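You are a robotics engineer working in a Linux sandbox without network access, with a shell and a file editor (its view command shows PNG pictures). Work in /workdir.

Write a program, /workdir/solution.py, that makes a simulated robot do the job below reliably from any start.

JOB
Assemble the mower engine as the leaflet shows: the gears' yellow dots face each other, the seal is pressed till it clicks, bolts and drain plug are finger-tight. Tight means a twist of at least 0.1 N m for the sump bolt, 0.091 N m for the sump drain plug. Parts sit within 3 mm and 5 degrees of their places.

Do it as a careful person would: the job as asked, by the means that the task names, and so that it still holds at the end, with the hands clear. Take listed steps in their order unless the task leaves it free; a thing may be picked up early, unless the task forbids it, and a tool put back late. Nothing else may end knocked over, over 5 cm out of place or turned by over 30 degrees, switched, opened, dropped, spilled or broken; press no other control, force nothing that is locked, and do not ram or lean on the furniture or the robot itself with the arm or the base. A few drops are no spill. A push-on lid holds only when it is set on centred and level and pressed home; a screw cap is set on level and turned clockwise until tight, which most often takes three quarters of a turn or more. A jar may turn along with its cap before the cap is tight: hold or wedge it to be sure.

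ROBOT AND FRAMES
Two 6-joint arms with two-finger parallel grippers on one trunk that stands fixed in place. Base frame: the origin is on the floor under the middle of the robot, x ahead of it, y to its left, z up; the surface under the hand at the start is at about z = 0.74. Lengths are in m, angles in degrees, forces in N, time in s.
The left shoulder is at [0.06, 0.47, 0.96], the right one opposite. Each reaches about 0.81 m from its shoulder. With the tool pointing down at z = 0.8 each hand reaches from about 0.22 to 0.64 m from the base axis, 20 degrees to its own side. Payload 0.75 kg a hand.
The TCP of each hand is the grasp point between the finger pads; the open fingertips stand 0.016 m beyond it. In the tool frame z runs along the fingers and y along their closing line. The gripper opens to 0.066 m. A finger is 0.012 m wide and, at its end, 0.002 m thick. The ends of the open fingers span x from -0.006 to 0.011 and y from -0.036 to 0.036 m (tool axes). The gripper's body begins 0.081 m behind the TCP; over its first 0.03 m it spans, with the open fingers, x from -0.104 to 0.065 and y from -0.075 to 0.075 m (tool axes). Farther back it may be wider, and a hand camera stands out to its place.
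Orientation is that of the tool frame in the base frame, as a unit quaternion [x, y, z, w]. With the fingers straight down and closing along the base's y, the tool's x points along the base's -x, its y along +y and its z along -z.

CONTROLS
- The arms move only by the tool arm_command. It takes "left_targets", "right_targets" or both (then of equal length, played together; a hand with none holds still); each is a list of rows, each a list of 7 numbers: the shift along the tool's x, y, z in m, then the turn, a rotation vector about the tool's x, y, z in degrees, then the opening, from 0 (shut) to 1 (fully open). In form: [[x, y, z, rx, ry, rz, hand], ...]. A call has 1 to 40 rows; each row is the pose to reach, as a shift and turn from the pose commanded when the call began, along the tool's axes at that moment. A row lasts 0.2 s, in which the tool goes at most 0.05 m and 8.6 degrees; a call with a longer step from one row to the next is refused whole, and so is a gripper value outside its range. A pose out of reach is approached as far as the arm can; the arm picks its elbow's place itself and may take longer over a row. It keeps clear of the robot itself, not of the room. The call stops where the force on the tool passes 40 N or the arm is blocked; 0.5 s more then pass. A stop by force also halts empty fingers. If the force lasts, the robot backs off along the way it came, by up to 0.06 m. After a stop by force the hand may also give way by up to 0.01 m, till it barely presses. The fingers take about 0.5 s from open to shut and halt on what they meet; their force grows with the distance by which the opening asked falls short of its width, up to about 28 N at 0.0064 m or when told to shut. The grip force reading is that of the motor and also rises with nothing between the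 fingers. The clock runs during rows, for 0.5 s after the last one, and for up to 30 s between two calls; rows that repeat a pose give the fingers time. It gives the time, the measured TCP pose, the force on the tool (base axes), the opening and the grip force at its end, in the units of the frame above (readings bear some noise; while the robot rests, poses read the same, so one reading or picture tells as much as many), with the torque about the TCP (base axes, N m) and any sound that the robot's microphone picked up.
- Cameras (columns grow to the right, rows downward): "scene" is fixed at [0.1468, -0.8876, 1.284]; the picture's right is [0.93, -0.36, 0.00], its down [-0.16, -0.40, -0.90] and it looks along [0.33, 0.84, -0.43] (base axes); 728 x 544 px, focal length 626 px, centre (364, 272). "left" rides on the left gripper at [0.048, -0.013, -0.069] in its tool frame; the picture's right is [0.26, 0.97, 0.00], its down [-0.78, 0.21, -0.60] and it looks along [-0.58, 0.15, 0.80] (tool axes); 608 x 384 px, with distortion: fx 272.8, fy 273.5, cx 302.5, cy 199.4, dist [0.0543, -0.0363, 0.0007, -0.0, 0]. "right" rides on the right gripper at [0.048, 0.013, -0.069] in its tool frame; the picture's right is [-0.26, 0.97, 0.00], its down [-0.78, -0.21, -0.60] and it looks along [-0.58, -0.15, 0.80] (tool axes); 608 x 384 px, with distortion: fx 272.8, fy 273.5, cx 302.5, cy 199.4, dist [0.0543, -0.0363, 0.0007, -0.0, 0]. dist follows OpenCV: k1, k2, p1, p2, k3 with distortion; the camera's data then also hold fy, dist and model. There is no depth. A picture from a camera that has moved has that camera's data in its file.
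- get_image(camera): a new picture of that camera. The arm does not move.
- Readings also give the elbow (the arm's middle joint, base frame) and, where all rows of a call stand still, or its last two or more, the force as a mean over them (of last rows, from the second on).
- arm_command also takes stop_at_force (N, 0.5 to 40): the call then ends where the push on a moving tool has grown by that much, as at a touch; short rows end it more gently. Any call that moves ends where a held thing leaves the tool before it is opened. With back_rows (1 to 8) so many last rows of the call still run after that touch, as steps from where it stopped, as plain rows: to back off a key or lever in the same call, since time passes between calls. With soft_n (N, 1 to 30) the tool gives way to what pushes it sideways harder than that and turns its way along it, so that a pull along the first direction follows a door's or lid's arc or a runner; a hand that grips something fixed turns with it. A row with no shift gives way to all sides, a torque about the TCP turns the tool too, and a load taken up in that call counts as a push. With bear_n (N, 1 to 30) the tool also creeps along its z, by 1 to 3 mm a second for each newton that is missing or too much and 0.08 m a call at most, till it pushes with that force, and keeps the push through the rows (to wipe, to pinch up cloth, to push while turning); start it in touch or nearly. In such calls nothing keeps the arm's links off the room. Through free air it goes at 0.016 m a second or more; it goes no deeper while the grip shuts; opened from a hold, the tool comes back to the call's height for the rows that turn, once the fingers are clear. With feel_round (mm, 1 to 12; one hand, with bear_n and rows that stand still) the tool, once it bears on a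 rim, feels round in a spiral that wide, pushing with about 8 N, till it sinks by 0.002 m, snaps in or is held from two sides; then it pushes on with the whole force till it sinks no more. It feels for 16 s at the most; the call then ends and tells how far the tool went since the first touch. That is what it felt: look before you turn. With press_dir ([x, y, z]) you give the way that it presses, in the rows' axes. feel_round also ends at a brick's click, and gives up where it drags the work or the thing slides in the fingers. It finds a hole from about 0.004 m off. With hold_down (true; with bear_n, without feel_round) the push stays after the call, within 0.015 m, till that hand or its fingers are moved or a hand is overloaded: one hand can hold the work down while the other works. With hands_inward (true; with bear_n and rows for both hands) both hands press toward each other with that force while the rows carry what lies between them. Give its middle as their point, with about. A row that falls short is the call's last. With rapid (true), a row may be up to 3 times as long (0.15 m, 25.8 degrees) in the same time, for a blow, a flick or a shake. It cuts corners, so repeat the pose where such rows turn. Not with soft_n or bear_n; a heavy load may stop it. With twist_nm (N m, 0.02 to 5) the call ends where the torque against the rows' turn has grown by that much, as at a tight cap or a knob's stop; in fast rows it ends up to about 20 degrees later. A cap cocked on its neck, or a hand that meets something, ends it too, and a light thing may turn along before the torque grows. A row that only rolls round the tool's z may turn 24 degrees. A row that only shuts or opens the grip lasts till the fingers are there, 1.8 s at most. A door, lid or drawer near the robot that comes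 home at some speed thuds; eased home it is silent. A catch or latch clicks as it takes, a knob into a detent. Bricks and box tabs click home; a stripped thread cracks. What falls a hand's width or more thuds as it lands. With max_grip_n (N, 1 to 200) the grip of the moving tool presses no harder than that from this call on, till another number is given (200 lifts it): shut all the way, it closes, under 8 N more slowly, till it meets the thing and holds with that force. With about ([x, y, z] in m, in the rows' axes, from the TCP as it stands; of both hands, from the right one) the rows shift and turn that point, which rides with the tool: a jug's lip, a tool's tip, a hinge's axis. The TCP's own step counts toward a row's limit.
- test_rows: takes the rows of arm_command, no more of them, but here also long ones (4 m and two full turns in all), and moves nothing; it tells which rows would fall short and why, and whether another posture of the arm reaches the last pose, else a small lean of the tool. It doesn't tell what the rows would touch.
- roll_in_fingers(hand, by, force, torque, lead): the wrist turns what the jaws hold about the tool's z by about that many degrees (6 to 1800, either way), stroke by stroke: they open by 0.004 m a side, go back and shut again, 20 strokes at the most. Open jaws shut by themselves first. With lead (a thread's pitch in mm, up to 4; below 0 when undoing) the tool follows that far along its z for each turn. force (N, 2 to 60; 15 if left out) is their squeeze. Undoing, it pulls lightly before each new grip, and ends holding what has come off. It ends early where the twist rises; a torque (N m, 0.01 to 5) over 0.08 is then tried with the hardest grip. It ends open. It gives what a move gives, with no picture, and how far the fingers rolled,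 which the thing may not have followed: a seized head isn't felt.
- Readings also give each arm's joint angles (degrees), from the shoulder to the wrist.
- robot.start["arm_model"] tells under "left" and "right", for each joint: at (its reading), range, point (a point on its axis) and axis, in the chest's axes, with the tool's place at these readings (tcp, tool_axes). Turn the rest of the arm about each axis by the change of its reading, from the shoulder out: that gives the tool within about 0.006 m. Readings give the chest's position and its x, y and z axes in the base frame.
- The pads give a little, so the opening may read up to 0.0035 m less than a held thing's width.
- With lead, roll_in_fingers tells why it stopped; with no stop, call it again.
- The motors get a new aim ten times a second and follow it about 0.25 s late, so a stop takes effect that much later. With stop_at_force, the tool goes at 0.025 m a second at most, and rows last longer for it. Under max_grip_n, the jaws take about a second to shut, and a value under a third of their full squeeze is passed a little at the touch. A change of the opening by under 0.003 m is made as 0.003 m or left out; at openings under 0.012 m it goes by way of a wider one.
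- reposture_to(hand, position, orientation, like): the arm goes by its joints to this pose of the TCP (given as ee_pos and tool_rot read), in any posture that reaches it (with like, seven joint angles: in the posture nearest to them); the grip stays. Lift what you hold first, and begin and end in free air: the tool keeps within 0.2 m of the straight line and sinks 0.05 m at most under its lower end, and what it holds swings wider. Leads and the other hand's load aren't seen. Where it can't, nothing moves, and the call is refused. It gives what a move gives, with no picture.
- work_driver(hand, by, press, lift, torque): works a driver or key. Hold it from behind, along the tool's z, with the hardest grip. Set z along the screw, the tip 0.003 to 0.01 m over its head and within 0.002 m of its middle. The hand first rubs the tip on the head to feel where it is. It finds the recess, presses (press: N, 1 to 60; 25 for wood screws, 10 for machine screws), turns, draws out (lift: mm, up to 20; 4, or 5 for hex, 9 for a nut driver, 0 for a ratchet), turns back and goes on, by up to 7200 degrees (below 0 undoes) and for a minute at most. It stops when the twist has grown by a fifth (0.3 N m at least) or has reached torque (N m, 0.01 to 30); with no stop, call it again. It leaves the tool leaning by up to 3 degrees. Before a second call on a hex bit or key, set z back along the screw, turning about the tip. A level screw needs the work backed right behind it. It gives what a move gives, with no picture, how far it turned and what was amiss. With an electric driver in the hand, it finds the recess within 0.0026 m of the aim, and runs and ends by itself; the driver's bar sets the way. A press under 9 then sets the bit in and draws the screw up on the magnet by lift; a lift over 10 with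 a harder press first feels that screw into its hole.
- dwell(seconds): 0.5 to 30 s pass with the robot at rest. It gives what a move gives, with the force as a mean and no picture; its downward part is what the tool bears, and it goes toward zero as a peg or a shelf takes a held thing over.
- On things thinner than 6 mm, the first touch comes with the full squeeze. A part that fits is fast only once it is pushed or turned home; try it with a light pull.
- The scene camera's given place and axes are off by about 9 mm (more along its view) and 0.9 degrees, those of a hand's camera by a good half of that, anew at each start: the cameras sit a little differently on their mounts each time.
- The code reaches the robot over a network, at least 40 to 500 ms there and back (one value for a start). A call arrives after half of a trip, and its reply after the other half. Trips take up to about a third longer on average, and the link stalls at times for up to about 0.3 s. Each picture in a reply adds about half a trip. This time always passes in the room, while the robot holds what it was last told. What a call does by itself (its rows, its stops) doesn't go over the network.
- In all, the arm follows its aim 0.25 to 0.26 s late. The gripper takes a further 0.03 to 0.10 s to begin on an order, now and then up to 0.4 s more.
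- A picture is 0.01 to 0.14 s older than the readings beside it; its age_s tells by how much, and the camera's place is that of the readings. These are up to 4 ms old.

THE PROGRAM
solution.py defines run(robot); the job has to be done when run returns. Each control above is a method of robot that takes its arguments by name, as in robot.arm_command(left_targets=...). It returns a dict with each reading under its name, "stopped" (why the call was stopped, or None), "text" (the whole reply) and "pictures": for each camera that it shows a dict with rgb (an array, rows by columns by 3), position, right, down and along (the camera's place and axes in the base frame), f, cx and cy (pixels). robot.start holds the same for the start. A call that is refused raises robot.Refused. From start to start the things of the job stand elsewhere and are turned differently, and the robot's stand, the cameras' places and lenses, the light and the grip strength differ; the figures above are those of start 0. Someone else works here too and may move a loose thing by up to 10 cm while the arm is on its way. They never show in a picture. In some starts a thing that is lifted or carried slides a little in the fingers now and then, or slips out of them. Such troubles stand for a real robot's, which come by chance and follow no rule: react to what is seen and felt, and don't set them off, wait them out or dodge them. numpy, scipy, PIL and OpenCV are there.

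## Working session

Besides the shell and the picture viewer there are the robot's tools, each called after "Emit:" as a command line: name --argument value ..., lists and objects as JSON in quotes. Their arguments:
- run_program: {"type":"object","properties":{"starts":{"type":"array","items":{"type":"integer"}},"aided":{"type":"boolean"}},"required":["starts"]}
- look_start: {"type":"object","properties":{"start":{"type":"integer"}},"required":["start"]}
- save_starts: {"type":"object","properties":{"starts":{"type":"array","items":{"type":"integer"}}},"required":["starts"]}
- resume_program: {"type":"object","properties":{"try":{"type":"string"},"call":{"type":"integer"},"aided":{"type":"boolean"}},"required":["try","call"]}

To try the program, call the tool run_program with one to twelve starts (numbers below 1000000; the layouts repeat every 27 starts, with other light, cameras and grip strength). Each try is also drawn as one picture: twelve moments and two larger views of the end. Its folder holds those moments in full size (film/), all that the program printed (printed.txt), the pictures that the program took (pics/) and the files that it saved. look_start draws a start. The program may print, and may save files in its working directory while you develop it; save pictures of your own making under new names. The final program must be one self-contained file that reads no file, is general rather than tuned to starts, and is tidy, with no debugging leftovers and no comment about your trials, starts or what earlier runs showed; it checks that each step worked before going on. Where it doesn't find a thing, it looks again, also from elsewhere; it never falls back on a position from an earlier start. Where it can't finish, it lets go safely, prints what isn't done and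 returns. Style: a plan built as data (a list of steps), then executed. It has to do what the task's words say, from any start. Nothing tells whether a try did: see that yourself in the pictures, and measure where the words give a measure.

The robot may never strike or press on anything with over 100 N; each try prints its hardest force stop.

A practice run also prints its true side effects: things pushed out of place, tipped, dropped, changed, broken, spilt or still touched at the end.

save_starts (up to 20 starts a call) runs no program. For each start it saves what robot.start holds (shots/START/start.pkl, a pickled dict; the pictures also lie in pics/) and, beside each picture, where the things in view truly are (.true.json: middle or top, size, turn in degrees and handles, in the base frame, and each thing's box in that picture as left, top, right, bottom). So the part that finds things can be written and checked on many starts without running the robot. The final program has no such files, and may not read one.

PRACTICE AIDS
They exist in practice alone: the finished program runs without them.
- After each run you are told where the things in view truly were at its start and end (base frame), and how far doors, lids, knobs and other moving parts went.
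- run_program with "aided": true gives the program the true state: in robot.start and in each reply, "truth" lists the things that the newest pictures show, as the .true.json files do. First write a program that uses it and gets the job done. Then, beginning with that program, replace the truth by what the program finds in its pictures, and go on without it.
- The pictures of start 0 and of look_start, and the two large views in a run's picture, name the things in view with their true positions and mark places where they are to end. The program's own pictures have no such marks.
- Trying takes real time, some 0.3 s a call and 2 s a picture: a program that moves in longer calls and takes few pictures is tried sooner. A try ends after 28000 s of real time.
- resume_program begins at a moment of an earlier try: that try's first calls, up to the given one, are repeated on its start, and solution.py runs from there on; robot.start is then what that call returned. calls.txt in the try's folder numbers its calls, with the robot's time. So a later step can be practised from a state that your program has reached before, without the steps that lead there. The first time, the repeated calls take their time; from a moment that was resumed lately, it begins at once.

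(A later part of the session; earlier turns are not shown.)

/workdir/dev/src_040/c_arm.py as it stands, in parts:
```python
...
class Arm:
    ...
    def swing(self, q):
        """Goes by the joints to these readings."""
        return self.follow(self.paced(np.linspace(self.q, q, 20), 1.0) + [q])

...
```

```bash
cd /workdir/dev/src; cat e_shapes.py; cat ../lib.py; cat ../sol.sh ../lg.sh
```

```text
# ---------------------------------------------------------------------------- shapes

def circle(radius, at=(0, 0), count=None, phase=0.0):
    a = phase + np.linspace(0, 2 * np.pi, count or int(max(16, 4 * radius)), endpoint=False)
    return np.c_[np.cos(a), np.sin(a)] * np.reshape(radius, (-1, 1)) + at


def box(x0, x1, y0, y1):
    return np.array([(x0, y0), (x1, y0), (x1, y1), (x0, y1)], float)


def teeth(count, pitch_radius, phase=0.0):
    a = (np.arange(count)[:, None] + phase + [-0.33, -0.11, 0.11, 0.33]).ravel() * 2 * np.pi / count
    return np.c_[np.cos(a), np.sin(a)] * (pitch_radius + np.tile([-1.7, 1.5, 1.5, -1.7], count))[:, None]


def belt(wheels, grown):
    """The outline of a belt round circles (x, y, radius), grown outward."""
    points = np.vstack([circle(r + grown, (x, y), 120) for x, y, r in wheels]).astype(np.float32)
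    return cv2.convexHull(points)[:, 0].astype(float)


class Shape:
    """A solid as maps of its top and bottom, and the edges that show on it. It is drawn in millimetres."""

    CELL = 0.5

    def __init__(self, reach):
        self.reach = reach
        steps = np.arange(-reach, reach + self.CELL / 2, self.CELL)
        self.grid = np.stack(np.meshgrid(steps, steps, indexing='ij'), -1).astype(np.float32)
        self.top = np.full(self.grid.shape[:2], -1e3, np.float32)
        self.bottom = -self.top
        self.edges, self.walls = np.zeros((0, 9)), np.zeros((0, 6))

    def covered(self, outline):
        mask = np.zeros(self.top.shape, np.uint8)
        cv2.fillPoly(mask, [np.round((outline[:, ::-1] + self.reach) / self.CELL * 16).astype(np.int32)], 1, shift=4)
        return mask > 0

    def line(self, outline, z, outward=0.0, upward=1.0):
        """An edge along a closed, anticlockwise outline."""
        sides = np.roll(outline, -1, 0) - outline
        ends = np.cumsum(norm(sides))
        count = int(np.clip(ends[-1] / 1.3, 14, 40 + ends[-1] / 3))
        way = (np.arange(count) + 0.5) * ends[-1] / count
        i = np.searchsorted(ends, way)
        along = unit(sides[i])
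        points = outline[i] + sides[i] - along * (ends[i] - way)[:, None]
        one = np.ones(count)
        self.edges = np.vstack([self.edges, np.c_[points, z * one, along, 0 * one,
                                                  along[:, 1] * outward, -along[:, 0] * outward, upward * one]])
        return self

    def lathe(self, profile, at=(0, 0), shown=True):
        """A turned piece. Its profile (radius, height) runs outward along the bottom, up and back in."""
        profile = np.array(profile, float)
        radius = norm(self.grid - at)
        sides = np.roll(profile, -1, 0) - profile
        normals = unit(sides)[:, ::-1] * [1, -1]
        for (r, z), (dr, dz), normal, before in zip(profile, sides, normals, np.roll(normals, 1, 0)):
            if dr:
                part = (radius - r) / dr
                within = (part >= 0) & (part <= 1)
                self.top[within] = np.maximum(self.top, z + part * dz)[within]
                self.bottom[within] = np.minimum(self.bottom, z + part * dz)[within]
            if shown and r and normal @ before < 0.9:
                self.line(circle(r, at, 90), z, *unit(normal + before))
            if shown and dz > 2.5 and normal[0] > 0.8:
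                heights = (np.arange(int(dz / 1.3)) + 0.5) / int(dz / 1.3)
                self.walls = np.vstack([self.walls] + [(*at, r + t * dr, z + t * dz, *normal) for t in heights])
        return self

    def prism(self, outline, z0, z1, hollow=None, shown='top'):
        within = self.covered(outline)
        if hollow is not None:
            within &= ~self.covered(hollow)
            self.line(hollow, z1, -0.7, 0.7)
        self.top[within], self.bottom[within] = np.maximum(self.top[within], z1), np.minimum(self.bottom[within], z0)
        if 'top' in shown:
            self.line(outline, z1, 0.7, 0.7)
        if 'foot' in shown:
            self.line(outline, z0, 0.9, 0.4)
        if 'corners' in shown:
            for corner, z in itertools.product(outline, np.arange(z0 + 1, z1, 1.5)):
                self.edges = np.vstack([self.edges, (*corner, z, *UP, *unit(corner - outline.mean(0)), 0)])
        return self

    def bore(self, radius, at, mouth, floor=-1e3):
        self.top[norm(self.grid - at) < radius] = floor
        return self.line(circle(radius, at, 90), mouth, -0.7, 0.7)

    def done(self):
        """Drops the edges that other pieces have buried."""
        points, outward = self.edges[:, :3], self.edges[:, 6:]
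        beside = points + 0.9 * np.sign(norm(outward[:, :2]))[:, None] * unit(outward * [1, 1, 0]) - 0.4 * UP
        flush = (outward[:, 2] > 0) & (outward[:, 2] < 0.75) & (np.abs(self.heights(beside)[1] - points[:, 2]) < 0.05)
        concave = self.heights(points - 0.9 * outward * [1, 1, 0])[1] > points[:, 2] + 0.4
        self.edges = self.edges[~(flush & ~concave) & ~self.holds(points + outward)]
        solid = self.top > self.bottom
        corners = np.vstack([np.c_[self.grid[solid], face[solid]] for face in (self.top, self.bottom)])
        self.low, self.high = corners.min(0) * MM, corners.max(0) * MM
        solid[1::2] = solid[:, 1::2] = False
        layers = np.linspace(1, 0, 2 if self.reach > 50 else int((self.high - self.low)[2] / (1.5 * MM)) + 2)
        self.cloud = np.vstack([np.c_[self.grid[solid], (self.bottom + t * (self.top - self.bottom))[solid]] for t in layers]) * MM
        flat = (solid & (cv2.morphologyEx(self.top, cv2.MORPH_GRADIENT, np.ones((5, 5))) < 1.5)).nonzero()
        self.faces = np.c_[self.grid[flat], self.top[flat]][::1 + len(flat[0]) // 200] * MM
        del self.grid
        return self

    def heights(self, points):
        i, j = (np.clip((points[..., k] + self.reach) / self.CELL + 0.5, 0, len(self.top) - 1).astype(int) for k in (0, 1))
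        return self.bottom[i, j], self.top[i, j]

    def holds(self, points):
        bottom, top = self.heights(points)
        return (points[..., 2] > bottom) & (points[..., 2] < top)

    def blocks(self, points, eye):
        """Which of these points the solid hides from the eye; all in metres, in its own frame."""
        way = unit(eye - points) + 1e-9
        near, far = (self.low - points) / way, (self.high - points) / way
        enter = np.maximum(np.minimum(near, far).max(1), 0)
        leave = np.minimum(np.maximum(near, far).min(1), norm(eye - points))
        hidden = leave > enter
        if hidden.any():
            count = int(np.clip((leave - enter).max() / (1.2 * MM), 4, 60))
            steps = enter[hidden, None] + (leave - enter)[hidden, None] * (np.arange(count) + 0.5) / count
            hidden[hidden] = self.holds((points[hidden, None] + way[hidden, None] * steps[..., None]) / MM).any(1)
        return hidden

    def outline(self, eye):
        """The edges and contours that the eye sees: points and directions, in metres."""
        centre, radius, z, out, up = self.walls[:, :2], *self.walls[:, 2:].T
        to_eye = eye[:2] / MM - centre
        cosine = (out * radius - up * (eye[2] / MM - z)) / (out * norm(to_eye) + 1e-9)
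        edges = [self.edges]
        for side in (-1, 1):
            a = bearing(to_eye.T) + side * np.arccos(np.clip(cosine, -1, 1))
            u = np.c_[np.cos(a), np.sin(a)]
            contour = np.c_[centre + u * radius[:, None], z, -u * up[:, None], out, u * out[:, None], up]
            edges.append(contour[np.abs(cosine) < 0.9])
        edges = np.vstack(edges)
        edges = edges[~self.blocks((edges[:, :3] + 0.6 * edges[:, 6:]) * MM, eye)]
        return edges[:, :3] * MM, edges[:, 3:6]


def tube(inner, outer, z0, z1):
    return [(inner, z0), (outer, z0), (outer, z1), (inner, z1)]


def hexagon(across_flats):
    return circle(across_flats / np.sqrt(3), count=6)


# The engine's frame stands on the bench under the crank, with x toward the cylinder.
CAM_AT, GOVERNOR_AT, PLUG_AT = (24.25, -53.3), (-37.1, -47.3), (-46.25, -19.45)
DOWELS_AT = [(6.8, 59.1), (-4.2, -99.8)]
BOLTS_AT = [(-46.1, 37.45), (60.8, -92.35), (52.85, 27.5), (-56.8, -79.15)]
WALL = [(0, 0, 55), (*CAM_AT, 49), (*GOVERNOR_AT, 32.5)]
RIM = 71.7


def flange(z0, z1, hollow, shown='top'):
    shape = Shape(165 if z0 else 112).prism(belt(WALL, 3.35), z0, z1, belt(WALL, -3.35) if hollow else None, shown)
    for at in DOWELS_AT + BOLTS_AT:
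        shape.prism(circle(9.5, at, 60), z0, z1, shown=shown)
    return shape


def crankcase():
    shape = flange(16, RIM, True).prism(box(-93, 99, -127, 81), 0, 16, shown='').prism(belt(WALL, 0), 16, 20, shown='')
    shape.prism(box(57, 156, -26, 26), 20, 66, shown='').prism(box(87, 154, -44, 44), 0, 71, shown='')
    shape.prism(belt([(-3, 0, 38), (22, 0, 18)], 0), 20, 58, shown='')
    shape.lathe([(0, 58), (15, 58), (15, 61.6), (11, 61.6), (11, 117.9), (9, 119.9), (9, 142.9), (6.9, 146), (0, 146)])
    shape.lathe(tube(7.15, 12.2, 20, 39), CAM_AT)
    shape.lathe([(0, 20), (8, 20), (8, 62.8), (3, 62.8), (3, 84.5), (2, 86.5), (0, 86.5)], GOVERNOR_AT)
    for at in DOWELS_AT + BOLTS_AT:
        shape.bore(5.2 if at in DOWELS_AT else 4.25, at, RIM, 58)
    return shape.done()


def gasket():
    shape = flange(0, 1.8, True)
    for at in DOWELS_AT + BOLTS_AT:
        shape.bore(5.6 if at in DOWELS_AT else 4.8, at, 1.8)
    return shape.done()


def cover():
    shape = flange(0, 24.7, False, 'top foot').lathe(tube(0, 10, 24.7, 32.6), CAM_AT).lathe(tube(0, 11.3, 24.7, 30.3), PLUG_AT)
    shape.lathe([(0, 24.7), (23, 24.7), (23, 40.2), (18.3, 40.2), (17.7, 34.5), (0, 34.5)])
    for at in BOLTS_AT:
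        shape.bore(4.47, at, 24.7)
    return shape.bore(11.4, (0, 0), 34.5).bore(6.15, PLUG_AT, 30.3).done()


def camshaft():
    shape = Shape(43).lathe([(0, 0), (4.7, 0), (7, 3), (7, 14), (0, 14)]).lathe(tube(0, 9, 14, 37), shown=False)
    shape.lathe(tube(0, 39, 37, 47), shown=False).line(teeth(52, 39, 0.5), 47).line(circle(3.3, (34, 0)), 47)
    shape.lathe([(0, 47), (10, 47), (10, 49.5), (7, 49.5), (7, 73), (4.7, 76), (0, 76)])
    for at in circle(24.5, count=4, phase=np.pi / 4):
        shape.bore(4.6, at, 47, 46)
    return shape.done()


def governor():
    shape = Shape(26).lathe(tube(3.2, 22.5, 0, 8), shown=False).line(teeth(30, 22.5), 8).lathe(tube(3.2, 6.3, 8, 10.6))
    return shape.prism(box(9, 18.5, -5, 5), 8, 19).prism(box(-18.5, -9, -5, 5), 8, 19).done()


def leaflet():
    shape = Shape(215).prism(box(0, 193, -210, 210), 0, 2)
    for x in range(8, 150, 4):
        within = shape.covered(box(x - 6, x + 4, -210, 210))
        shape.top[within] = x * 1.73
    return shape.done()


def rack():
    shape = Shape(132).prism(box(-37.5, 37.5, -128, 128), 0, 16).prism(box(5.5, 37.5, -33, 128), 16, 32).bore(7.5, (0, -94.5), 16, 5)
    for y in (5, 47, 89):
        shape.bore(5.7, (-20.5, y), 16, 5)
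    for y in (-16, 26, 68, 110):
        shape.bore(4.5, (20, y), 32, 5)
    return shape.done()


def stand(length, span, height, plate):
    shape = Shape(length / 2 + 5).prism(box(-plate / 2, plate / 2, -span / 2, span / 2), 0, 3, shown='')
    for y in (-span / 2, span / 2):
        shape.prism(box(-length / 2, length / 2, y - 3.5, y + 3.5), 0, height)
    return shape.done()


def shapes():
    return {
        'leaflet': leaflet(), 'rack': rack(), 'gasket stand': stand(170, 64, 13.3, 55), 'washer stand': stand(28.5, 26, 11, 28.5),
        'crankcase': crankcase(), 'gasket': gasket(), 'cover': cover(), 'camshaft': camshaft(), 'governor gear': governor(),
        'timing gear': Shape(23).lathe(tube(11.2, 19.5, 0, 14), shown=False).line(teeth(26, 19.5), 14)
                                .bore(11.2, (0, 0), 14).line(circle(2.7, (16.6, 0)), 14).done(),
        'sleeve': Shape(8).lathe([(3.2, 0), (5.9, 0), (6.05, 17), (0, 17), (0, 14), (3.2, 14)]).done(),
        'washer': Shape(19).lathe(tube(11.4, 17.85, 0, 1.8), shown=False).line(circle(11.4), 1.8).line(circle(17.85), 1.8).done(),
        'bearing': Shape(23).lathe(tube(11.15, 22, 0, 12)).line(circle(14.2), 12).line(circle(19.05), 12).done(),
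        'dowel': Shape(7).lathe([(0, 0), (3.9, 0), (5, 1.5), (5, 18.5), (3.9, 20), (0, 20)]).done(),
        'seal': Shape(19).lathe([(11.3, 0), (17, 0), (17.9, 1), (17.9, 7.5), (17.5, 8), (12.5, 8), (11.3, 5)]).line(circle(14.25), 8).line(circle(16.25), 8).done(),
        'pulley': Shape(29).lathe([(9.15, 0), (27, 0), (27, 2), (20, 11), (27, 18.5), (27, 20), (14, 20), (14, 22.9), (9.15, 22.9)]).done(),
        'plug': Shape(12).lathe([(0, 0), (4.5, 0), (6, 3), (6, 8.6), (10.3, 8.6), (10.3, 10.2), (0, 10.2)])
                         .prism(hexagon(16), 10.2, 19.8, shown='top corners foot').done(),
        'bolt': Shape(11).lathe([(0, 0), (2.7, 0), (4, 4), (4, 37), (8.5, 37), (8.5, 38.7), (0, 38.7)])
                         .prism(hexagon(13), 38.7, 49, shown='top corners').done(),
    }


SHAPES = shapes()
"""dev loader: execs the src parts into this module"""
import glob as _g, os as _os, sys, pickle, time
for _f in sorted(_g.glob('/workdir/dev/src/*.py')):
    exec(compile(open(_f).read(), _f, 'exec'))
np.set_printoptions(precision=2, suppress=True, linewidth=220)
sys.path.insert(0, '/workdir/dev')
from mont import mont
class FakeRobot:
    def __init__(s, start): s.start = start
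def dump_views(views, arms, name, **more):
    out = []
    for v in views:
        d = dict(v.__dict__); d['arm'] = v.arm.hand; out.append({k: x for k, x in d.items() if not k.startswith('_')})
    pickle.dump(dict(views=out, arms={a.hand: dict(errors=a.errors, mount=a.mount, **({'tips': a.tips, 'wood': a.wood})) for a in arms}, **more), open(name, 'wb'))
def load_views(name):
    D = pickle.load(open(name, 'rb'))
    R = FakeRobot(pickle.load(open('/workdir/shots/0/start.pkl', 'rb')))
    A = {h: Arm(R, h) for h in ('left', 'right')}
    for h, a in A.items(): a.__dict__.update(D['arms'][h])
    V = []
    for d in D['views']:
        v = View.__new__(View); v.__dict__.update(d); v.arm = A[d['arm']]; V.append(v)
    for a in A.values():
        if a.wood is None and any(v.arm is a for v in V): a.wood = wood_colour([v for v in V if v.arm is a])
    return A, V, D
def overlay(v, things, p, half, n=300, gamma=.7, others=()):
    """crop around p with the things' visible edges drawn"""
    uv0=v.project(np.array(p,float));r=half/((p-v.eye)@v.T[:3,2])*v.focal[0];k=n/(2*r)
    M=np.array([[k,0,n/2-k*uv0[0]],[0,k,n/2-k*uv0[1]]]);im=cv2.warpAffine(v.rgb,M,(n,n),flags=cv2.INTER_CUBIC)
    im=(255*(im/255)**gamma).astype(np.uint8)
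    for t in things:
        s=Sighting(t,v,[o for o in list(things)+list(others) if o is not t],0)
        for u in v.project(carry(t.T,s.points))@M[:,:2].T+M[:,2]:
            if abs(u).max()<5000: cv2.circle(im,tuple(int(x) for x in np.round(u*8)),6,(255,0,255),-1,cv2.LINE_AA,3)
    return im

NAMES={'timing gear':'timing gear','camshaft':'camshaft','governor gear':'governor gear','governor sleeve':'sleeve','thrust washer':'washer','ball bearing':'bearing','dowel pin':'dowel','sump gasket':'gasket','sump cover':'cover','drive pulley':'pulley','oil seal':'seal','sump drain plug':'plug','sump bolt':'bolt'}
def all_truth(n):
    import json
    out=[]
    for f in _g.glob('/workdir/shots/%d/pics/*.true.json'%(n%27)):
        t=json.load(open(f))
        for e in (t if isinstance(t,list) else t['things']):
            if e['name'] in NAMES and not any(o['name']==e['name'] and norm(np.subtract(o['centre'],e['centre']))<.004 for o in out): out.append(e)
    return out

def report(kind,count,F): pass
def load_shop(n,robot=None):
    A,V,D=load_views(f'/workdir/data/s{n}.pkl');K,bench=pickle.load(open(f'/workdir/data/k{n}.pkl','rb'))
    S=Shop(robot or A['left'].robot)
    for a in S.arms: a.__dict__.update(D['arms'][a.hand]); a.wood=A[a.hand].wood
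    S.things=[Thing(*k) for k in K if not(n==2 and k[0]=='gasket stand')];S.bench=bench
    return S
SCALE=np.repeat([MM,DEG],3)
LOG=dict(calls=0,t=0,n=0,robot=None)
def fmt(a):
    if isinstance(a,(float,np.floating)): return '%.2f'%a
    if isinstance(a,np.ndarray): return '['+' '.join('%.1f'%x for x in a.ravel())+']'
    if isinstance(a,Hold): return 'H(%g,%g,%g)'%(a.floor,a.roll,a.askew)
    if isinstance(a,tuple): return '('+' '.join(map(fmt,a))+')'
    return str(a)
def note(*a,view=None,things=()):
    tag=''
    if view is not None:
        LOG['n']+=1;tag=' #%d'%LOG['n'];_os.makedirs('v',exist_ok=True)
        d={k:x for k,x in view.__dict__.items() if k not in('hidden',)};d['arm']=view.arm.hand;d['wood']=view.arm.wood
        pickle.dump((d,[(t.kind,t.T) for t in things],a[0]),open('v/%d.pkl'%LOG['n'],'wb'))
    open('log.txt','a').write('%4d %5.0f '%(LOG['calls'],LOG['t'])+' '.join(map(fmt,a))+tag+'\n')
class Spy:
    """counts calls, logs stops and sounds"""
    def __init__(s,robot): s.r=robot;s.start=robot.start;s.Refused=robot.Refused;LOG['robot']=s;s.truth=None
    def __getattr__(s,name):
        def call(**k):
            try: r=getattr(s.r,name)(**k)
            except s.Refused as e: note('REFUSED',name,str(e)[:200]);raise
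            LOG['calls']+=1;LOG['t']=r.get('t',LOG['t']);s.truth=r.get('truth') or s.truth
            for key in r:
                if (key=='stopped' or key not in s.start and 'mean' not in key and key!='truth') and r[key] and 'torque grew' not in str(r[key]) and 'allow a turn' not in key and 'stopped in' not in key and 'so far' not in key: note(key.upper(),r[key])
            open('texts.txt','a').write('--- %d %s\n%s\n'%(LOG['calls'],name,r['text'] if name!='get_image' else ''))
            return r
        return call
class _A: pass
def load_note(run,n):
    d,th,tag=pickle.load(open(_g.glob('/workdir/runs/%s/v/%d.pkl'%(run,n))[0],'rb'));v=View.__new__(View);v.__dict__.update(d);v.arm=_A();v.arm.wood=d['wood'];v.arm.hand=d['arm']
    v.hide([carry(v.tool,c) for c in finger_corners(v.width)]);return v,[Thing(*t) for t in th],tag
def start_number(): return int(_os.getcwd().split('start')[-1])
def save_state(S,name):
    keys=('errors','tips','wood','mount','aim','sure','opening','leads','q','width')
    pickle.dump(dict(arms=[{k:getattr(a,k) for k in keys} for a in S.arms],things=[(t.kind,t.T,S.mounted.index(t)+1 if t in S.mounted else 0) for t in S.things],bench=S.bench,calls=LOG['calls'],surveys=S.surveys),open(name,'wb'))
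def load_state(name,robot):
    D=pickle.load(open(name,'rb'));S=Shop(FakeRobot(pickle.load(open('/workdir/shots/0/start.pkl','rb'))));S.robot=robot;S.bench=D['bench'];LOG['calls']=D['calls'];S.surveys=D.get('surveys',1)
    for a,d in zip(S.arms,D['arms']): a.__dict__.update(d);a.robot=robot
    S.busy=None
    for k,T,m in sorted(D['things'],key=lambda e:e[2]):
        S.things.append(Thing(k,T))
        if m: S.mounted.append(S.things[-1])
    return S
def keep(S,views):
    dump_views(views,S.arms,'survey%d.pkl'%S.surveys)
    pickle.dump(([(k.kind,k.T,k.score) for k in S.things],S.bench),open('known%d.pkl'%S.surveys,'wb'))
T0=time.time()
def true_note(S,i):
    p=S.mounted[i].middle;E=[e for e in LOG['robot'].truth or [] if NAMES.get(e['name'])==PLAN[i].kind and norm(np.subtract(e['centre'],p))<.03]
    for e in E: note('true',PLAN[i].kind,'z %.1f'%(e['centre'][2]/MM-p[2]/MM),'yaw',e['yaw'],'tilt',e['tilt'],'engine %.1f'%(bearing(S.place_of(PLAN[0],0)[:,0])/DEG))
def drive(robot,state=None,steps=range(17)):
    """dev driver: from a saved state (resume), the saved survey of this start, or a new survey"""
    import traceback
    n=start_number()
    if state: S=load_state('/workdir/runs/%s.pkl'%state,Spy(robot))
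    elif _os.path.exists('/workdir/data/k%d.pkl'%n):
        S=load_shop(n,Spy(robot));S.surveys=1
        for a in S.arms: a.resume(); a.follow(a.paced(np.linspace(a.q,station(a,*PARK),20),1.)+[station(a,*PARK)])
    else:
        S=Shop(Spy(robot));S.get_ready();note('ready',len(S.things),*[(t.kind,t.score) for t in S.things if t.score<.85])
    for i in steps:
        note('=====',i,PLAN[i].kind,'real %d cpu %d'%(time.time()-T0,time.process_time()));save_state(S,'s%d.pkl'%i)
        try: S.carry_out(i,PLAN[i]);true_note(S,i)
        except Exception as e: note('FAIL',traceback.format_exc()[-500:]);print('failed',i,PLAN[i].kind,e);return S
    note('===== end');save_state(S,'s%d.pkl'%(i+1));S.park(S.arms);return S
def trace(a):
    open('trace.txt','a').write(' '.join('%.5f'%x for x in np.r_[LOG['calls'],a.side,a.q,a.aim,a.force,a.reply[a.hand+'_wrist_torque'],a.burden])+'\n')
#!/bin/bash
# sol.sh 'python body of run'
cat > /workdir/solution.py <<X
import sys; sys.path.insert(0,'/workdir/dev')
import os; os.environ['OMP_NUM_THREADS']=os.environ['OPENBLAS_NUM_THREADS']='1'
from lib import *
def run(robot):
    $1
X
#!/bin/bash
# lg.sh RUN [from-step [to-step]] [grep -v pattern]
awk -v a=${2:-0} -v b=${3:-99} '/=====/{s=($4=="end")?99:$4} s>=a&&s<=b' /workdir/runs/$1*/log.txt | grep -v "JOINTS ALLOW\|torque grew" | grep -v "${4:-zzzz}" | sed 's/-0\.0\([] ]\)/0\1/g; s/ 0\.0\([] ]\)/ 0\1/g; s/\[0\.0 /[0 /; s/^ *//; s/^\([0-9]*\) *[0-9]* /\1 /' | cut -c1-${W:-140}
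```

```bash
cd /workdir
grep -h -B3 -A12 "meet the robot" runs/041_start1/texts.txt | cut -c1-400 | head -60; grep -c "meet the robot" runs/*/texts.txt | grep -v ":0"
```

```text
right_finger_force: 29.8
right_joint angles: [67.1, 30.9, 0.0, 105.9, -19.7, 29.2, -140.1]
right_elbow: [0.1399, -0.281, 1.1871]
right hand out of reach, approached as far as the arm can: row 3 (row 3: the arm would meet the robot's body; short by 0.005 m and 1.0 degrees)
right joints allow a turn about the tool's z of: [110.0, -30.0]
chest position: [-0.0002, -0.0001, 0.9602]
chest axes: [[1.0, 0.0, 0.0], [0.0, 1.0, 0.0], [0.0, 0.0, 1.0]]
stops so far: 2, the hardest at 49 N
--- 390 reposture_to
t: 583.7
left_ee_pos: [0.3274, 0.5193, 1.0302]
left_tool_rot: [0.002, 1.0, -0.002, -0.001]
left_contact_force: [0.4, -0.5, -0.4]
left_wrist_torque: [0.02, 0.0, -0.02]
left_gripper_width: 0.0
left_finger_force: 23.3
--
right_finger_force: 30.1
right_joint angles: [67.1, 30.9, 0.0, 105.8, -19.7, 29.0, -140.3]
right_elbow: [0.1399, -0.281, 1.1871]
right hand out of reach, approached as far as the arm can: row 1 (row 1: the arm would meet the robot's body; short by 0.008 m and 0.0 degrees)
right joints allow a turn about the tool's z of: [310.0, -30.0]
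chest position: [-0.0002, -0.0001, 0.9602]
chest axes: [[1.0, 0.0, 0.0], [0.0, 1.0, 0.0], [0.0, 0.0, 1.0]]
stops so far: 2, the hardest at 49 N
--- 392 get_image

--- 393 reposture_to
t: 586.6
left_ee_pos: [0.3273, 0.5193, 1.0302]
left_tool_rot: [0.002, 1.0, -0.002, -0.001]
left_contact_force: [0.7, 1.0, -0.3]
left_wrist_torque: [0.03, -0.01, 0.01]
--
right_finger_force: 29.7
right_joint angles: [67.1, 30.9, 0.0, 105.9, -19.8, 29.1, -140.2]
right_elbow: [0.14, -0.281, 1.1869]
right hand out of reach, approached as far as the arm can: row 3 (row 3: the arm would meet the robot's body; short by 0.004 m and 0.0 degrees)
right joints allow a turn about the tool's z of: [310.0, -30.0]
chest position: [-0.0002, -0.0001, 0.9602]
chest axes: [[1.0, 0.0, 0.0], [0.0, 1.0, 0.0], [0.0, 0.0, 1.0]]
stops so far: 2, the hardest at 49 N
--- 397 reposture_to
t: 591.2
left_ee_pos: [0.3273, 0.5193, 1.0303]
left_tool_rot: [0.002, 1.0, -0.002, -0.001]
left_contact_force: [0.5, -0.3, -0.3]
left_wrist_torque: [0.03, -0.01, 0.01]
left_gripper_width: 0.0
left_finger_force: 23.4
--
right_finger_force: 29.8
right_joint angles: [67.1, 30.9, 0.0, 105.9, -19.8, 28.9, -140.4]
right_elbow: [0.14, -0.281, 1.1869]
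right hand out of reach, approached as far as the arm can: row 1 (row 1: the arm would meet the robot's body; short by 0.008 m and 0.0 degrees)
right joints allow a turn about the tool's z of: [310.0, -30.0]
chest position: [-0.0002, -0.0001, 0.9602]
chest axes: [[1.0, 0.0, 0.0], [0.0, 1.0, 0.0], [0.0, 0.0, 1.0]]
stops so far: 2, the hardest at 49 N
--- 399 get_image
runs/041_start1/texts.txt:10
runs/041_start3/texts.txt:4
```

```bash
cd /workdir; W=170 dev/lg.sh 041_start1/ 6 8 | head -70
```

```text
awk: fatal: cannot open file `/workdir/runs/041_start1/*/log.txt' for reading: No such file or directory
```

```bash
cd /workdir; sed -i 's#/workdir/runs/$1\*/log.txt#/workdir/runs/$1/log.txt#' dev/lg.sh; W=170 dev/lg.sh 041_start1 6 8 | head -70; grep -h -B8 "meet the robot" runs/041_start1/texts.txt | head -12;  grep -h -B8 "meet the robot" runs/041_start3/texts.txt | head -12
```

```text
309 ===== 6 dowel real 541 cpu 16
309 pick dowel left 0.03 H(12,0,0) 0.00
311 recognise dowel [-0.2 0.6 0 0 0.0 0] 1.20 #60
316 at grip [-0.3 -0.2 -0.2 -0.1 -0.4 0.1]
317 recognise dowel [-0.3 -0.4 0 0 0.0 0] 1.24 #61
318 shut 8.40 29.50 [1.0 0 0.7 0 -0.3 -0.1]
320 measure dowel [-0.3 0.1 -0.5 -0.2 -0.1 0] 1.26 8.40 #62
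322 slid? 1.06 1.15 [4.4 0.2 1.6 -0.1 20.0 0]
322 measure dowel [0.1 0 0.3 0.1 0.2 0] 1.06 8.40 #63
328 over mouth [-1.0 0.8 -3.0 0.1 0.1 -0.2]
329 dipped -0.78 [-1.3 0.8 0 0.0 -0.2 -0.2] [-1.9 2.2 11.7]
330 bear 8 [1.5 -0.8 3.5 0 0.1 0.3] [2.3 -1.0 14.0]
331 bear 14 [-2.0 0.5 -3.6 0.3 0.7 0.2] [2.5 -1.6 12.8]
332 slid? 0.77 0.55 [4.9 -0.1 -8.4 -0.1 5.1 -0.1]
332 measure dowel [-0.8 -0.2 -0.5 -0.1 0.5 0] 0.77 8.60 #64
332 seated 0.16 [1.6 -0.4 0 -0.3 -1.3 -0.2] [2.5 -1.6 12.8]
336 gauge dowel [0 0.3 -1.9 0 0 -0.2] -1.87 0.93 #65
336 stand left 0.00 0.00
362 bear 8 [5.2 1.7 4.9 -0.4 -0.5 0.2] [7.4 -3.5 12.8]
363 bear 14 [5.2 1.7 4.9 -0.4 -0.6 0.2] [6.5 -2.9 18.9]
364 bear 20 [5.3 1.8 5.0 -0.3 -0.6 0.3] [3.2 -0.5 24.1]
365 bear 26 [5.3 1.8 5.1 -0.3 -0.6 0.3] [2.6 -0.4 27.5]
365 pressed [5.3 1.8 2.1 -0.3 -0.6 0.3] [2.6 -0.4 27.5]
368 gauge dowel [0.1 0.8 1.7 -0.1 0 -0.2] 1.70 1.09 #66
368 true dowel z 1.2 yaw -32.00 tilt 5 engine -64.8
368 ===== 7 dowel real 623 cpu 19
368 pick dowel right 2.91 H(12,0,0) 20.00
372 recognise dowel [0.4 0.6 0 0 0.0 0] 0.79 #67
381 at grip [0 -0.1 0.7 -0.2 0.7 0.1]
382 recognise dowel [0 -0.2 0.1 0 0.0 0] 0.91 #68
383 shut 8.60 29.90 [-1.3 0 0 0 -0.8 -0.1]
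385 slid? 0.46 1.00 [3.1 0 -2.7 0 0.4 0]
385 measure dowel [3.1 0 -2.7 0 0.4 0] 1.00 8.60 #69
388 measure dowel [-0.1 0 0.2 0 -0.3 0] 1.25 8.60 #70
389 RIGHT HAND OUT OF REACH, APPROACHED AS FAR AS THE ARM CAN row 3 (row 3: the arm would meet the robot's body; short by 0.005 m and 1.0 degrees)
391 RIGHT HAND OUT OF REACH, APPROACHED AS FAR AS THE ARM CAN row 1 (row 1: the arm would meet the robot's body; short by 0.008 m and 0 degrees)
391 TROUBLE the right arm is held up
392 measure dowel [-0.1 0 0.2 0 0 0.0] 1.24 8.60 #71
395 measure dowel [-0.1 0 0.2 0 0 0.0] 1.25 8.60 #72
396 RIGHT HAND OUT OF REACH, APPROACHED AS FAR AS THE ARM CAN row 3 (row 3: the arm would meet the robot's body; short by 0.004 m and 0 degrees)
398 RIGHT HAND OUT OF REACH, APPROACHED AS FAR AS THE ARM CAN row 1 (row 1: the arm would meet the robot's body; short by 0.008 m and 0 degrees)
398 TROUBLE the right arm is held up
399 measure dowel [-0.1 0 0.2 0 0 0.0] 1.24 8.60 #73
402 measure dowel [-0.1 0 0.2 0 0.1 0] 1.26 8.60 #74
403 RIGHT HAND OUT OF REACH, APPROACHED AS FAR AS THE ARM CAN row 3 (row 3: the arm would meet the robot's body; short by 0.006 m and 0 degrees)
405 RIGHT HAND OUT OF REACH, APPROACHED AS FAR AS THE ARM CAN row 1 (row 1: the arm would meet the robot's body; short by 0.011 m and 1.0 degrees)
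405 TROUBLE the right arm is held up
406 measure dowel [-0.1 0 0.2 0 -0.1 0] 1.28 8.60 #75
409 measure dowel [0 0 0.1 0 -0.1 0] 1.25 8.60 #76
410 RIGHT HAND OUT OF REACH, APPROACHED AS FAR AS THE ARM CAN row 4 (row 4: the arm would meet the robot's body; short by 0.006 m and 0 degrees)
412 RIGHT HAND OUT OF REACH, APPROACHED AS FAR AS THE ARM CAN row 1 (row 1: the arm would meet the robot's body; short by 0.009 m and 0 degrees)
412 TROUBLE the right arm is held up
413 measure dowel [-0.1 0 0.1 0 0 0] 1.23 8.60 #77
416 measure dowel [0 0 0.1 0 0.1 0] 1.26 8.60 #78
417 RIGHT HAND OUT OF REACH, APPROACHED AS FAR AS THE ARM CAN row 3 (row 3: the arm would meet the robot's body; short by 0.006 m and 0 degrees)
419 RIGHT HAND OUT OF REACH, APPROACHED AS FAR AS THE ARM CAN row 1 (row 1: the arm would meet the robot's body; short by 0.007 m and 0 degrees)
419 TROUBLE the right arm is held up
419 FAIL Traceback (most recent call last):
File "/workdir/dev/lib.py", line 117, in drive
try: S.carry_out(i,PLAN[i]);true_note(S,i)
~~~~~~~~~~~^^^^^^^^^^^
File "/workdir/dev/src/j_shop.py", line 451, in carry_out
raise Trouble('the %s could not be fitted' % step.kind)
lib.Trouble: the dowel could not be fitted

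right_ee_pos: [0.2704, -0.0559, 0.7786]
right_tool_rot: [0.918, 0.363, 0.153, -0.037]
right_contact_force: [-0.9, -2.0, 6.4]
right_wrist_torque: [-0.33, 0.52, 0.15]
right_gripper_width: 0.0086
right_finger_force: 29.8
right_joint angles: [67.1, 30.9, 0.0, 105.9, -19.7, 29.2, -140.1]
right_elbow: [0.1399, -0.281, 1.1871]
right hand out of reach, approached as far as the arm can: row 3 (row 3: the arm would meet the robot's body; short by 0.005 m and 1.0 degrees)
--
right_ee_pos: [0.2704, -0.055, 0.7787]
right_tool_rot: [0.917, 0.366, 0.154, -0.038]
right_ee_pos: [0.2913, -0.0854, 0.8037]
right_tool_rot: [0.927, -0.254, 0.221, 0.167]
right_contact_force: [0.6, 1.5, 0.8]
right_wrist_torque: [0.2, 0.04, 0.03]
right_gripper_width: 0.0119
right_finger_force: 33.1
right_joint angles: [70.5, 42.9, 0.0, 80.8, -27.4, 76.7, -67.6]
right_elbow: [0.1431, -0.236, 1.139]
right hand out of reach, approached as far as the arm can: row 24 (row 24: the arm would meet the robot's body; short by 0.008 m and 3.0 degrees)
--
right_ee_pos: [0.2916, -0.0877, 0.8026]
right_tool_rot: [0.927, -0.249, 0.223, 0.171]
```

```bash
cd /workdir; cat dev/tr.py; OMP_NUM_THREADS=1 python dev/tr.py 041_start1 336 366 | cut -c1-170; grep -n "STOPPED" runs/041_start*/log.txt | cut -c1-200 | head -20
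```

```text
"""tr.py RUN from to : q-aim and force per call"""
import sys,glob,numpy as np
np.set_printoptions(precision=2,suppress=True,linewidth=200)
D=np.loadtxt(glob.glob('/workdir/runs/%s*/trace.txt'%sys.argv[1])[0])
for r in D[(D[:,0]>=int(sys.argv[2]))&(D[:,0]<=int(sys.argv[3]))]:
    print(int(r[0]),np.degrees(r[2:8]).round(1),np.degrees(r[2:8]-r[8:14]),r[14:17],r[17:20])
337 [38.8 25.6 91.3 -1.7 65.2  1.9] [-0.3   1.62  0.68  0.17  0.06 -0.1 ] [ 3.  -0.9 -1.2] [0.12 0.08 0.01]
338 [38.9 25.9 91.2 -1.7 65.5  1.7] [-0.2   0.18  0.33 -0.12 -0.1   0.11] [0.  0.7 0.8] [ 0.03  0.04 -0.01]
339 [38.9 26.  91.2 -1.7 65.5  1.8] [-0.24  1.1   0.34 -0.1   0.15 -0.14] [ 0.7 -0.1  0. ] [0.04 0.07 0.03]
340 [38.9 28.2 92.8 -2.  60.5  2. ] [-0.27  0.06 -0.6  -0.2   0.48 -0.01] [ 1.9 -0.6 10.3] [0.1  0.15 0.02]
341 [38.6 28.2 93.  -1.6 60.4  1.5] [-0.21 -0.06 -0.42 -0.43  0.02  0.19] [ 1.3 -0.5  7.6] [-0.04 -0.14 -0.03]
342 [38.6 28.2 93.  -1.6 60.5  1.5] [-0.54 -0.27  0.22 -0.17 -0.49  0.03] [1.7 0.1 6.5] [-0.12 -0.06  0.03]
343 [38.6 28.2 93.  -1.6 60.5  1.5] [-0.65 -0.37  0.24 -0.16 -0.59  0.03] [0.3 1.8 8.3] [-0.02  0.01  0.  ]
344 [38.6 28.4 92.7 -1.6 60.9  1.5] [-0.74 -0.24 -0.04 -0.17 -0.3   0.03] [0.5 2.2 7.7] [-0.1  -0.18 -0.01]
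345 [38.6 28.4 92.8 -1.6 60.8  1.4] [-0.84 -0.25 -0.52 -0.14 -0.14 -0.3 ] [ 5.5 -0.2 12. ] [ 0.05  0.04 -0.01]
346 [38.6 28.5 92.7 -1.6 60.9  1.4] [-0.9  -0.31  0.03 -0.13 -0.47 -0.37] [2.1 3.2 9.9] [-0.08 -0.14  0.01]
347 [38.6 28.5 92.6 -1.6 61.   1.4] [-0.96 -0.37  0.07 -0.14 -0.54 -0.43] [1.5 2.7 9.3] [-0.11 -0.16 -0.02]
348 [38.6 28.4 92.8 -1.8 60.8  1.7] [-0.94  0.64 -0.71 -0.31  0.32 -0.21] [ 7.5 -2.3  7.7] [ 0.15  0.07 -0.02]
349 [38.6 28.5 92.7 -1.8 60.9  1.7] [-1.04 -0.32 -0.03 -0.18 -0.45 -0.36] [ 0.8  3.4 10.2] [-0.14 -0.12  0.01]
350 [38.6 28.5 92.7 -1.8 60.9  1.7] [-1.07 -0.37  0.04 -0.17 -0.58 -0.38] [ 0.8  2.7 10.6] [-0.11 -0.11  0.  ]
351 [38.6 28.5 92.7 -1.8 60.9  1.7] [-1.09 -0.28 -0.63 -0.15 -0.1  -0.39] [ 7.2 -0.8 12.7] [ 0.09  0.12 -0.03]
352 [38.6 28.5 92.7 -1.8 60.9  1.7] [-1.12 -0.27 -0.64 -0.15 -0.08 -0.4 ] [ 6.2 -0.9 12.7] [0.04 0.11 0.02]
353 [38.6 28.5 92.7 -1.8 60.9  1.7] [-1.13 -0.37  0.03 -0.13 -0.58 -0.43] [1.3 1.8 8.9] [-0.12 -0.15 -0.03]
354 [38.6 28.5 92.7 -1.8 61.   1.7] [-1.14 -0.38  0.04 -0.12 -0.56 -0.44] [2.6 2.3 8.8] [-0.1  -0.15 -0.04]
355 [38.7 28.4 92.9 -2.1 60.7  2. ] [-1.03  0.57 -0.66 -0.41  0.22 -0.12] [ 7.  -2.6  7.8] [ 0.06  0.09 -0.06]
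356 [38.8 28.4 92.8 -2.1 60.8  2. ] [-1.1  -0.38  0.03 -0.25 -0.52 -0.32] [2.6 1.3 7. ] [-0.09 -0.2  -0.05]
357 [38.8 28.4 92.8 -2.1 60.8  1.9] [-1.13 -0.41  0.09 -0.21 -0.58 -0.47] [2.9 2.  7.8] [-0.12 -0.16 -0.01]
358 [38.8 28.6 92.6 -2.1 61.1  1.9] [-1.13 -0.29 -0.11 -0.2  -0.32 -0.53] [ 0.6  2.3 10.4] [-0.09 -0.12  0.  ]
359 [38.8 28.6 92.6 -2.3 61.1  2.2] [-1.1   0.69 -0.85 -0.33  0.53 -0.28] [ 2.8 -0.1  8. ] [ 0.02  0.05 -0.04]
360 [38.7 28.5 92.8 -1.7 60.6  1.8] [-0.74  0.66 -0.71 -0.85  0.2   0.33] [ 5.3 -1.5  9.8] [0.12 0.03 0.01]
361 [38.4 28.6 92.7 -1.7 60.5  1.5] [-0.15 -0.3   0.21 -0.01  0.03 -0.27] [-2.8  3.7 10.9] [0.02 0.13 0.04]
362 [38.5 28.5 92.9 -1.9 60.4  1.6] [-0.56 -0.31 -0.55 -0.05 -0.54 -0.28] [ 7.4 -3.5 12.8] [0.02 0.1  0.  ]
363 [38.5 28.5 92.9 -1.9 60.4  1.6] [-0.56 -1.13 -0.83 -0.05 -0.55 -0.28] [ 6.5 -2.9 18.9] [-0.06 -0.05  0.02]
364 [38.6 28.5 92.9 -2.  60.4  1.7] [-0.53 -1.86 -1.07 -0.16 -0.55 -0.19] [ 3.2 -0.5 24.1] [-0.11 -0.07  0.01]
365 [38.6 28.5 92.9 -2.  60.4  1.7] [-0.53 -2.55 -1.32 -0.16 -0.53 -0.19] [ 2.6 -0.4 27.5] [-0.13 -0.1  -0.03]
366 [38.6 28.6 92.8 -2.  60.6  1.7] [ 0.03  1.21  0.12  0.06  0.18 -0.  ] [ 2.3 -1.5  0.3] [-0.04  0.04 -0.02]
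runs/041_start1/log.txt:148: 291   437 STOPPED stopped in row 11 (left hand): the force on the tool passed its limit at 49 N (the readings are from after the stop); the commanded pose is now the measu
runs/041_start1/log.txt:161: 305   460 STOPPED stopped in row 4 (left hand): the force on the tool passed its limit at 40 N (the readings are from after the stop); the commanded pose is now the measur
runs/041_start12/log.txt:68: 151   207 STOPPED stopped in row 3 (right hand): the held thing left the tool; the commanded pose is now the measured one
runs/041_start3/log.txt:218: 503   806 STOPPED stopped in row 6 (left hand): the held thing left the tool; the commanded pose is now the measured one
runs/041_start6/log.txt:223: 482   794 STOPPED stopped in row 3 (left hand): the held thing left the tool; the commanded pose is now the measured one
```

```bash
cd /workdir; grep -h "true " runs/041_start*/log.txt | awk '{$1="";$2="";print}' | sort | cut -c1-80 | awk '{printf "%s |", $0; if (NR%2==0) print ""}'; echo; W=150 dev/lg.sh 041_start1 5 5 "recognise\|at grip"
```

```text
  true bearing z 0.1 yaw -88.00 tilt 0 engine -64.8 |  true bearing z 0.1 yaw 3.00 tilt 0 engine -64.8 |
  true bearing z 0.2 yaw -13.00 tilt 0 engine -64.9 |  true bearing z 0.3 yaw -163.00 tilt 0 engine -64.8 |
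  true bolt z -0.5 yaw -156.00 tilt 0 engine -64.8 |  true bolt z -0.5 yaw 138.00 tilt 0 engine -64.8 |
  true camshaft z -1.0 yaw -63.00 tilt 0 engine -64.8 |  true camshaft z -1.1 yaw -63.00 tilt 0 engine -64.8 |
  true camshaft z -1.1 yaw -65.00 tilt 0 engine -64.8 |  true camshaft z -1.2 yaw -65.00 tilt 0 engine -64.9 |
  true camshaft z -1.3 yaw -65.00 tilt 0 engine -64.8 |  true camshaft z -1.3 yaw -65.00 tilt 0 engine -64.8 |
  true cover z 0.1 yaw -89.00 tilt 0 engine -64.8 |  true dowel z 1.0 yaw -74.00 tilt 4 engine -64.8 |
  true dowel z 1.0 yaw 172.00 tilt 3 engine -64.8 |  true dowel z 1.0 yaw 8.00 tilt 0 engine -64.8 |
  true dowel z 1.1 yaw -9.00 tilt 0 engine -64.9 |  true dowel z 1.1 yaw 175.00 tilt 0 engine -64.9 |
  true dowel z 1.2 yaw -32.00 tilt 5 engine -64.8 |  true dowel z 2.0 yaw 60.00 tilt 5 engine -64.8 |
  true gasket z 0.1 yaw -90.00 tilt 0 engine -64.8 |  true governor gear z -0.3 yaw -154.00 tilt 0 engine -64.8 |
  true governor gear z -0.4 yaw -154.00 tilt 0 engine -64.8 |  true governor gear z -0.4 yaw -159.00 tilt 0 engine -64.8 |
  true governor gear z -0.5 yaw 26.00 tilt 0 engine -64.9 |  true governor gear z -0.6 yaw -155.00 tilt 0 engine -64.8 |
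  true governor gear z -0.6 yaw 86.00 tilt 0 engine -64.8 |  true sleeve z 0.7 yaw 148.00 tilt 0 engine -64.8 |
  true sleeve z 0.7 yaw 24.00 tilt 0 engine -64.8 |  true sleeve z 0.8 yaw -75.00 tilt 0 engine -64.9 |
  true sleeve z 0.9 yaw -108.00 tilt 0 engine -64.8 |  true sleeve z 0.9 yaw 74.00 tilt 0 engine -64.8 |
  true sleeve z 1.0 yaw -42.00 tilt 0 engine -64.8 |  true timing gear z 0.1 yaw -65.00 tilt 0 engine -64.8 |
  true timing gear z 0.1 yaw -65.00 tilt 0 engine -64.8 |  true timing gear z 0.2 yaw -65.00 tilt 0 engine -64.9 |
  true timing gear z 0.3 yaw -64.00 tilt 0 engine -64.8 |  true timing gear z 0.3 yaw -65.00 tilt 0 engine -64.8 |
  true timing gear z 0.4 yaw -65.00 tilt 0 engine -64.8 |  true washer z 0.2 yaw -6.00 tilt 0 engine -64.8 |
  true washer z 0.2 yaw 90.00 tilt 0 engine -64.8 |  true washer z 0.3 yaw 2.00 tilt 0 engine -64.9 |
  true washer z 0.4 yaw 113.00 tilt 0 engine -64.8 |  true washer z 0.4 yaw 133.00 tilt 0 engine -64.8 |
  true washer z 0.5 yaw -89.00 tilt 0 engine -64.8 |
230 ===== 5 bearing real 396 cpu 12
230 pick bearing right 3.20 H(3,0,0) 0.00
240 shut 43.20 29.60 [0.1 0 0 0 0 -0.1]
242 measure bearing [-0.3 0 -0.4 -0.3 -1.0 -0.1] 0.97 43.20 #49
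244 measure bearing [0.1 0 -0.2 0.1 0.2 -0.1] 1.03 43.20 #50
246 down [-0.6 -0.6 -0.6 -0.2 0.2 0]
250 pick bearing left 0.01 H(3,0,0) 0.00
262 shut 43.20 29.80 [0.3 0 0.3 0 -0.3 0.1]
264 measure bearing [0 0.1 -0.3 0.2 -0.7 0.1] 1.01 43.20 #54
266 measure bearing [0.2 0.1 -0.1 -0.2 0.6 0] 1.01 43.20 #55
269 over mouth [-0.6 0.5 -2.8 0.5 0.2 0.6]
270 dipped -10.38 [0.5 -0.8 0 -0.5 -1.0 0.6] [-3.6 3.7 0.6]
271 measure bearing [0 0 0.2 -0.1 0.1 0] 1.02 43.20 #56
275 over mouth [-0.8 0.6 -2.7 0.4 0.2 -0.3]
276 dipped -4.66 [0.1 -0.3 0 -0.1 -0.5 -0.3] [-3.4 3.8 7.0]
277 slid? 0.92 0.89 [-0.4 -0.1 0.4 0.4 -1.3 0]
277 measure bearing [-0.1 -0.1 0.2 0.2 -0.4 0.1] 0.92 43.20 #57
279 bear 8 [0.1 0.3 -0.1 0 -0.1 0] [1.5 -1.2 9.1]
279 seated 1.36 [-0.1 -0.3 0 0.0 0.1 0] [1.5 -1.2 9.1]
283 gauge bearing [0.5 -0.2 34.9 0 0 0] 34.90 1.00 #58
283 stand left 1.92 0.00
291 STOPPED stopped in row 11 (left hand): the force on the tool passed its limit at 49 N (the readings are from after the stop); the commanded pose i
293 bear 8 [0.3 0.3 36.2 -0.2 -0.3 -0.1] [0.5 -1.6 8.2]
294 bear 8 [0.2 0.4 36.3 -0.2 -0.2 -0.1] [-0.6 1.8 10.5]
295 bear 14 [0.4 0.2 35.5 0 -0.1 -0.1] [1.4 -1.1 17.8]
296 bear 14 [0.2 0.1 34.9 0 0 -0.1] [1.0 0 17.5]
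297 bear 14 [0.3 0 34.3 0.1 0 -0.1] [0.8 -0.6 18.6]
298 bear 14 [0.3 0.1 34.1 0.1 0 -0.1] [1.1 -1.5 17.3]
299 bear 20 [0.6 0.4 27.9 0.3 0.2 -0.1] [1.9 -1.9 18.8]
300 bear 20 [0.9 0.2 21.3 0.5 0.4 0] [4.3 -3.9 18.3]
301 bear 20 [0.7 0.2 15.6 0.4 0.3 0] [3.4 -4.1 18.9]
302 bear 20 [0.7 0.3 10.0 0.2 0.2 0] [4.9 -4.6 19.6]
303 bear 20 [0.5 0.6 3.9 0.2 0.4 0.1] [-0.9 0.4 27.9]
304 bear 20 [0.3 0.9 3.9 0.3 0.2 0] [-1.0 0.2 25.7]
305 STOPPED stopped in row 4 (left hand): the force on the tool passed its limit at 40 N (the readings are from after the stop); the commanded pose is
305 bear 26 [0.1 0.9 3.7 0.3 0.3 0] [-1.7 0.9 -0.5]
305 pressed [0.1 0.9 0.7 0.3 0.3 0] [-1.7 0.9 -0.5]
309 gauge bearing [0 0.8 0.7 0 0 0] 0.68 1.04 #59
309 true bearing z 0.3 yaw -163.00 tilt 0 engine -64.8
```

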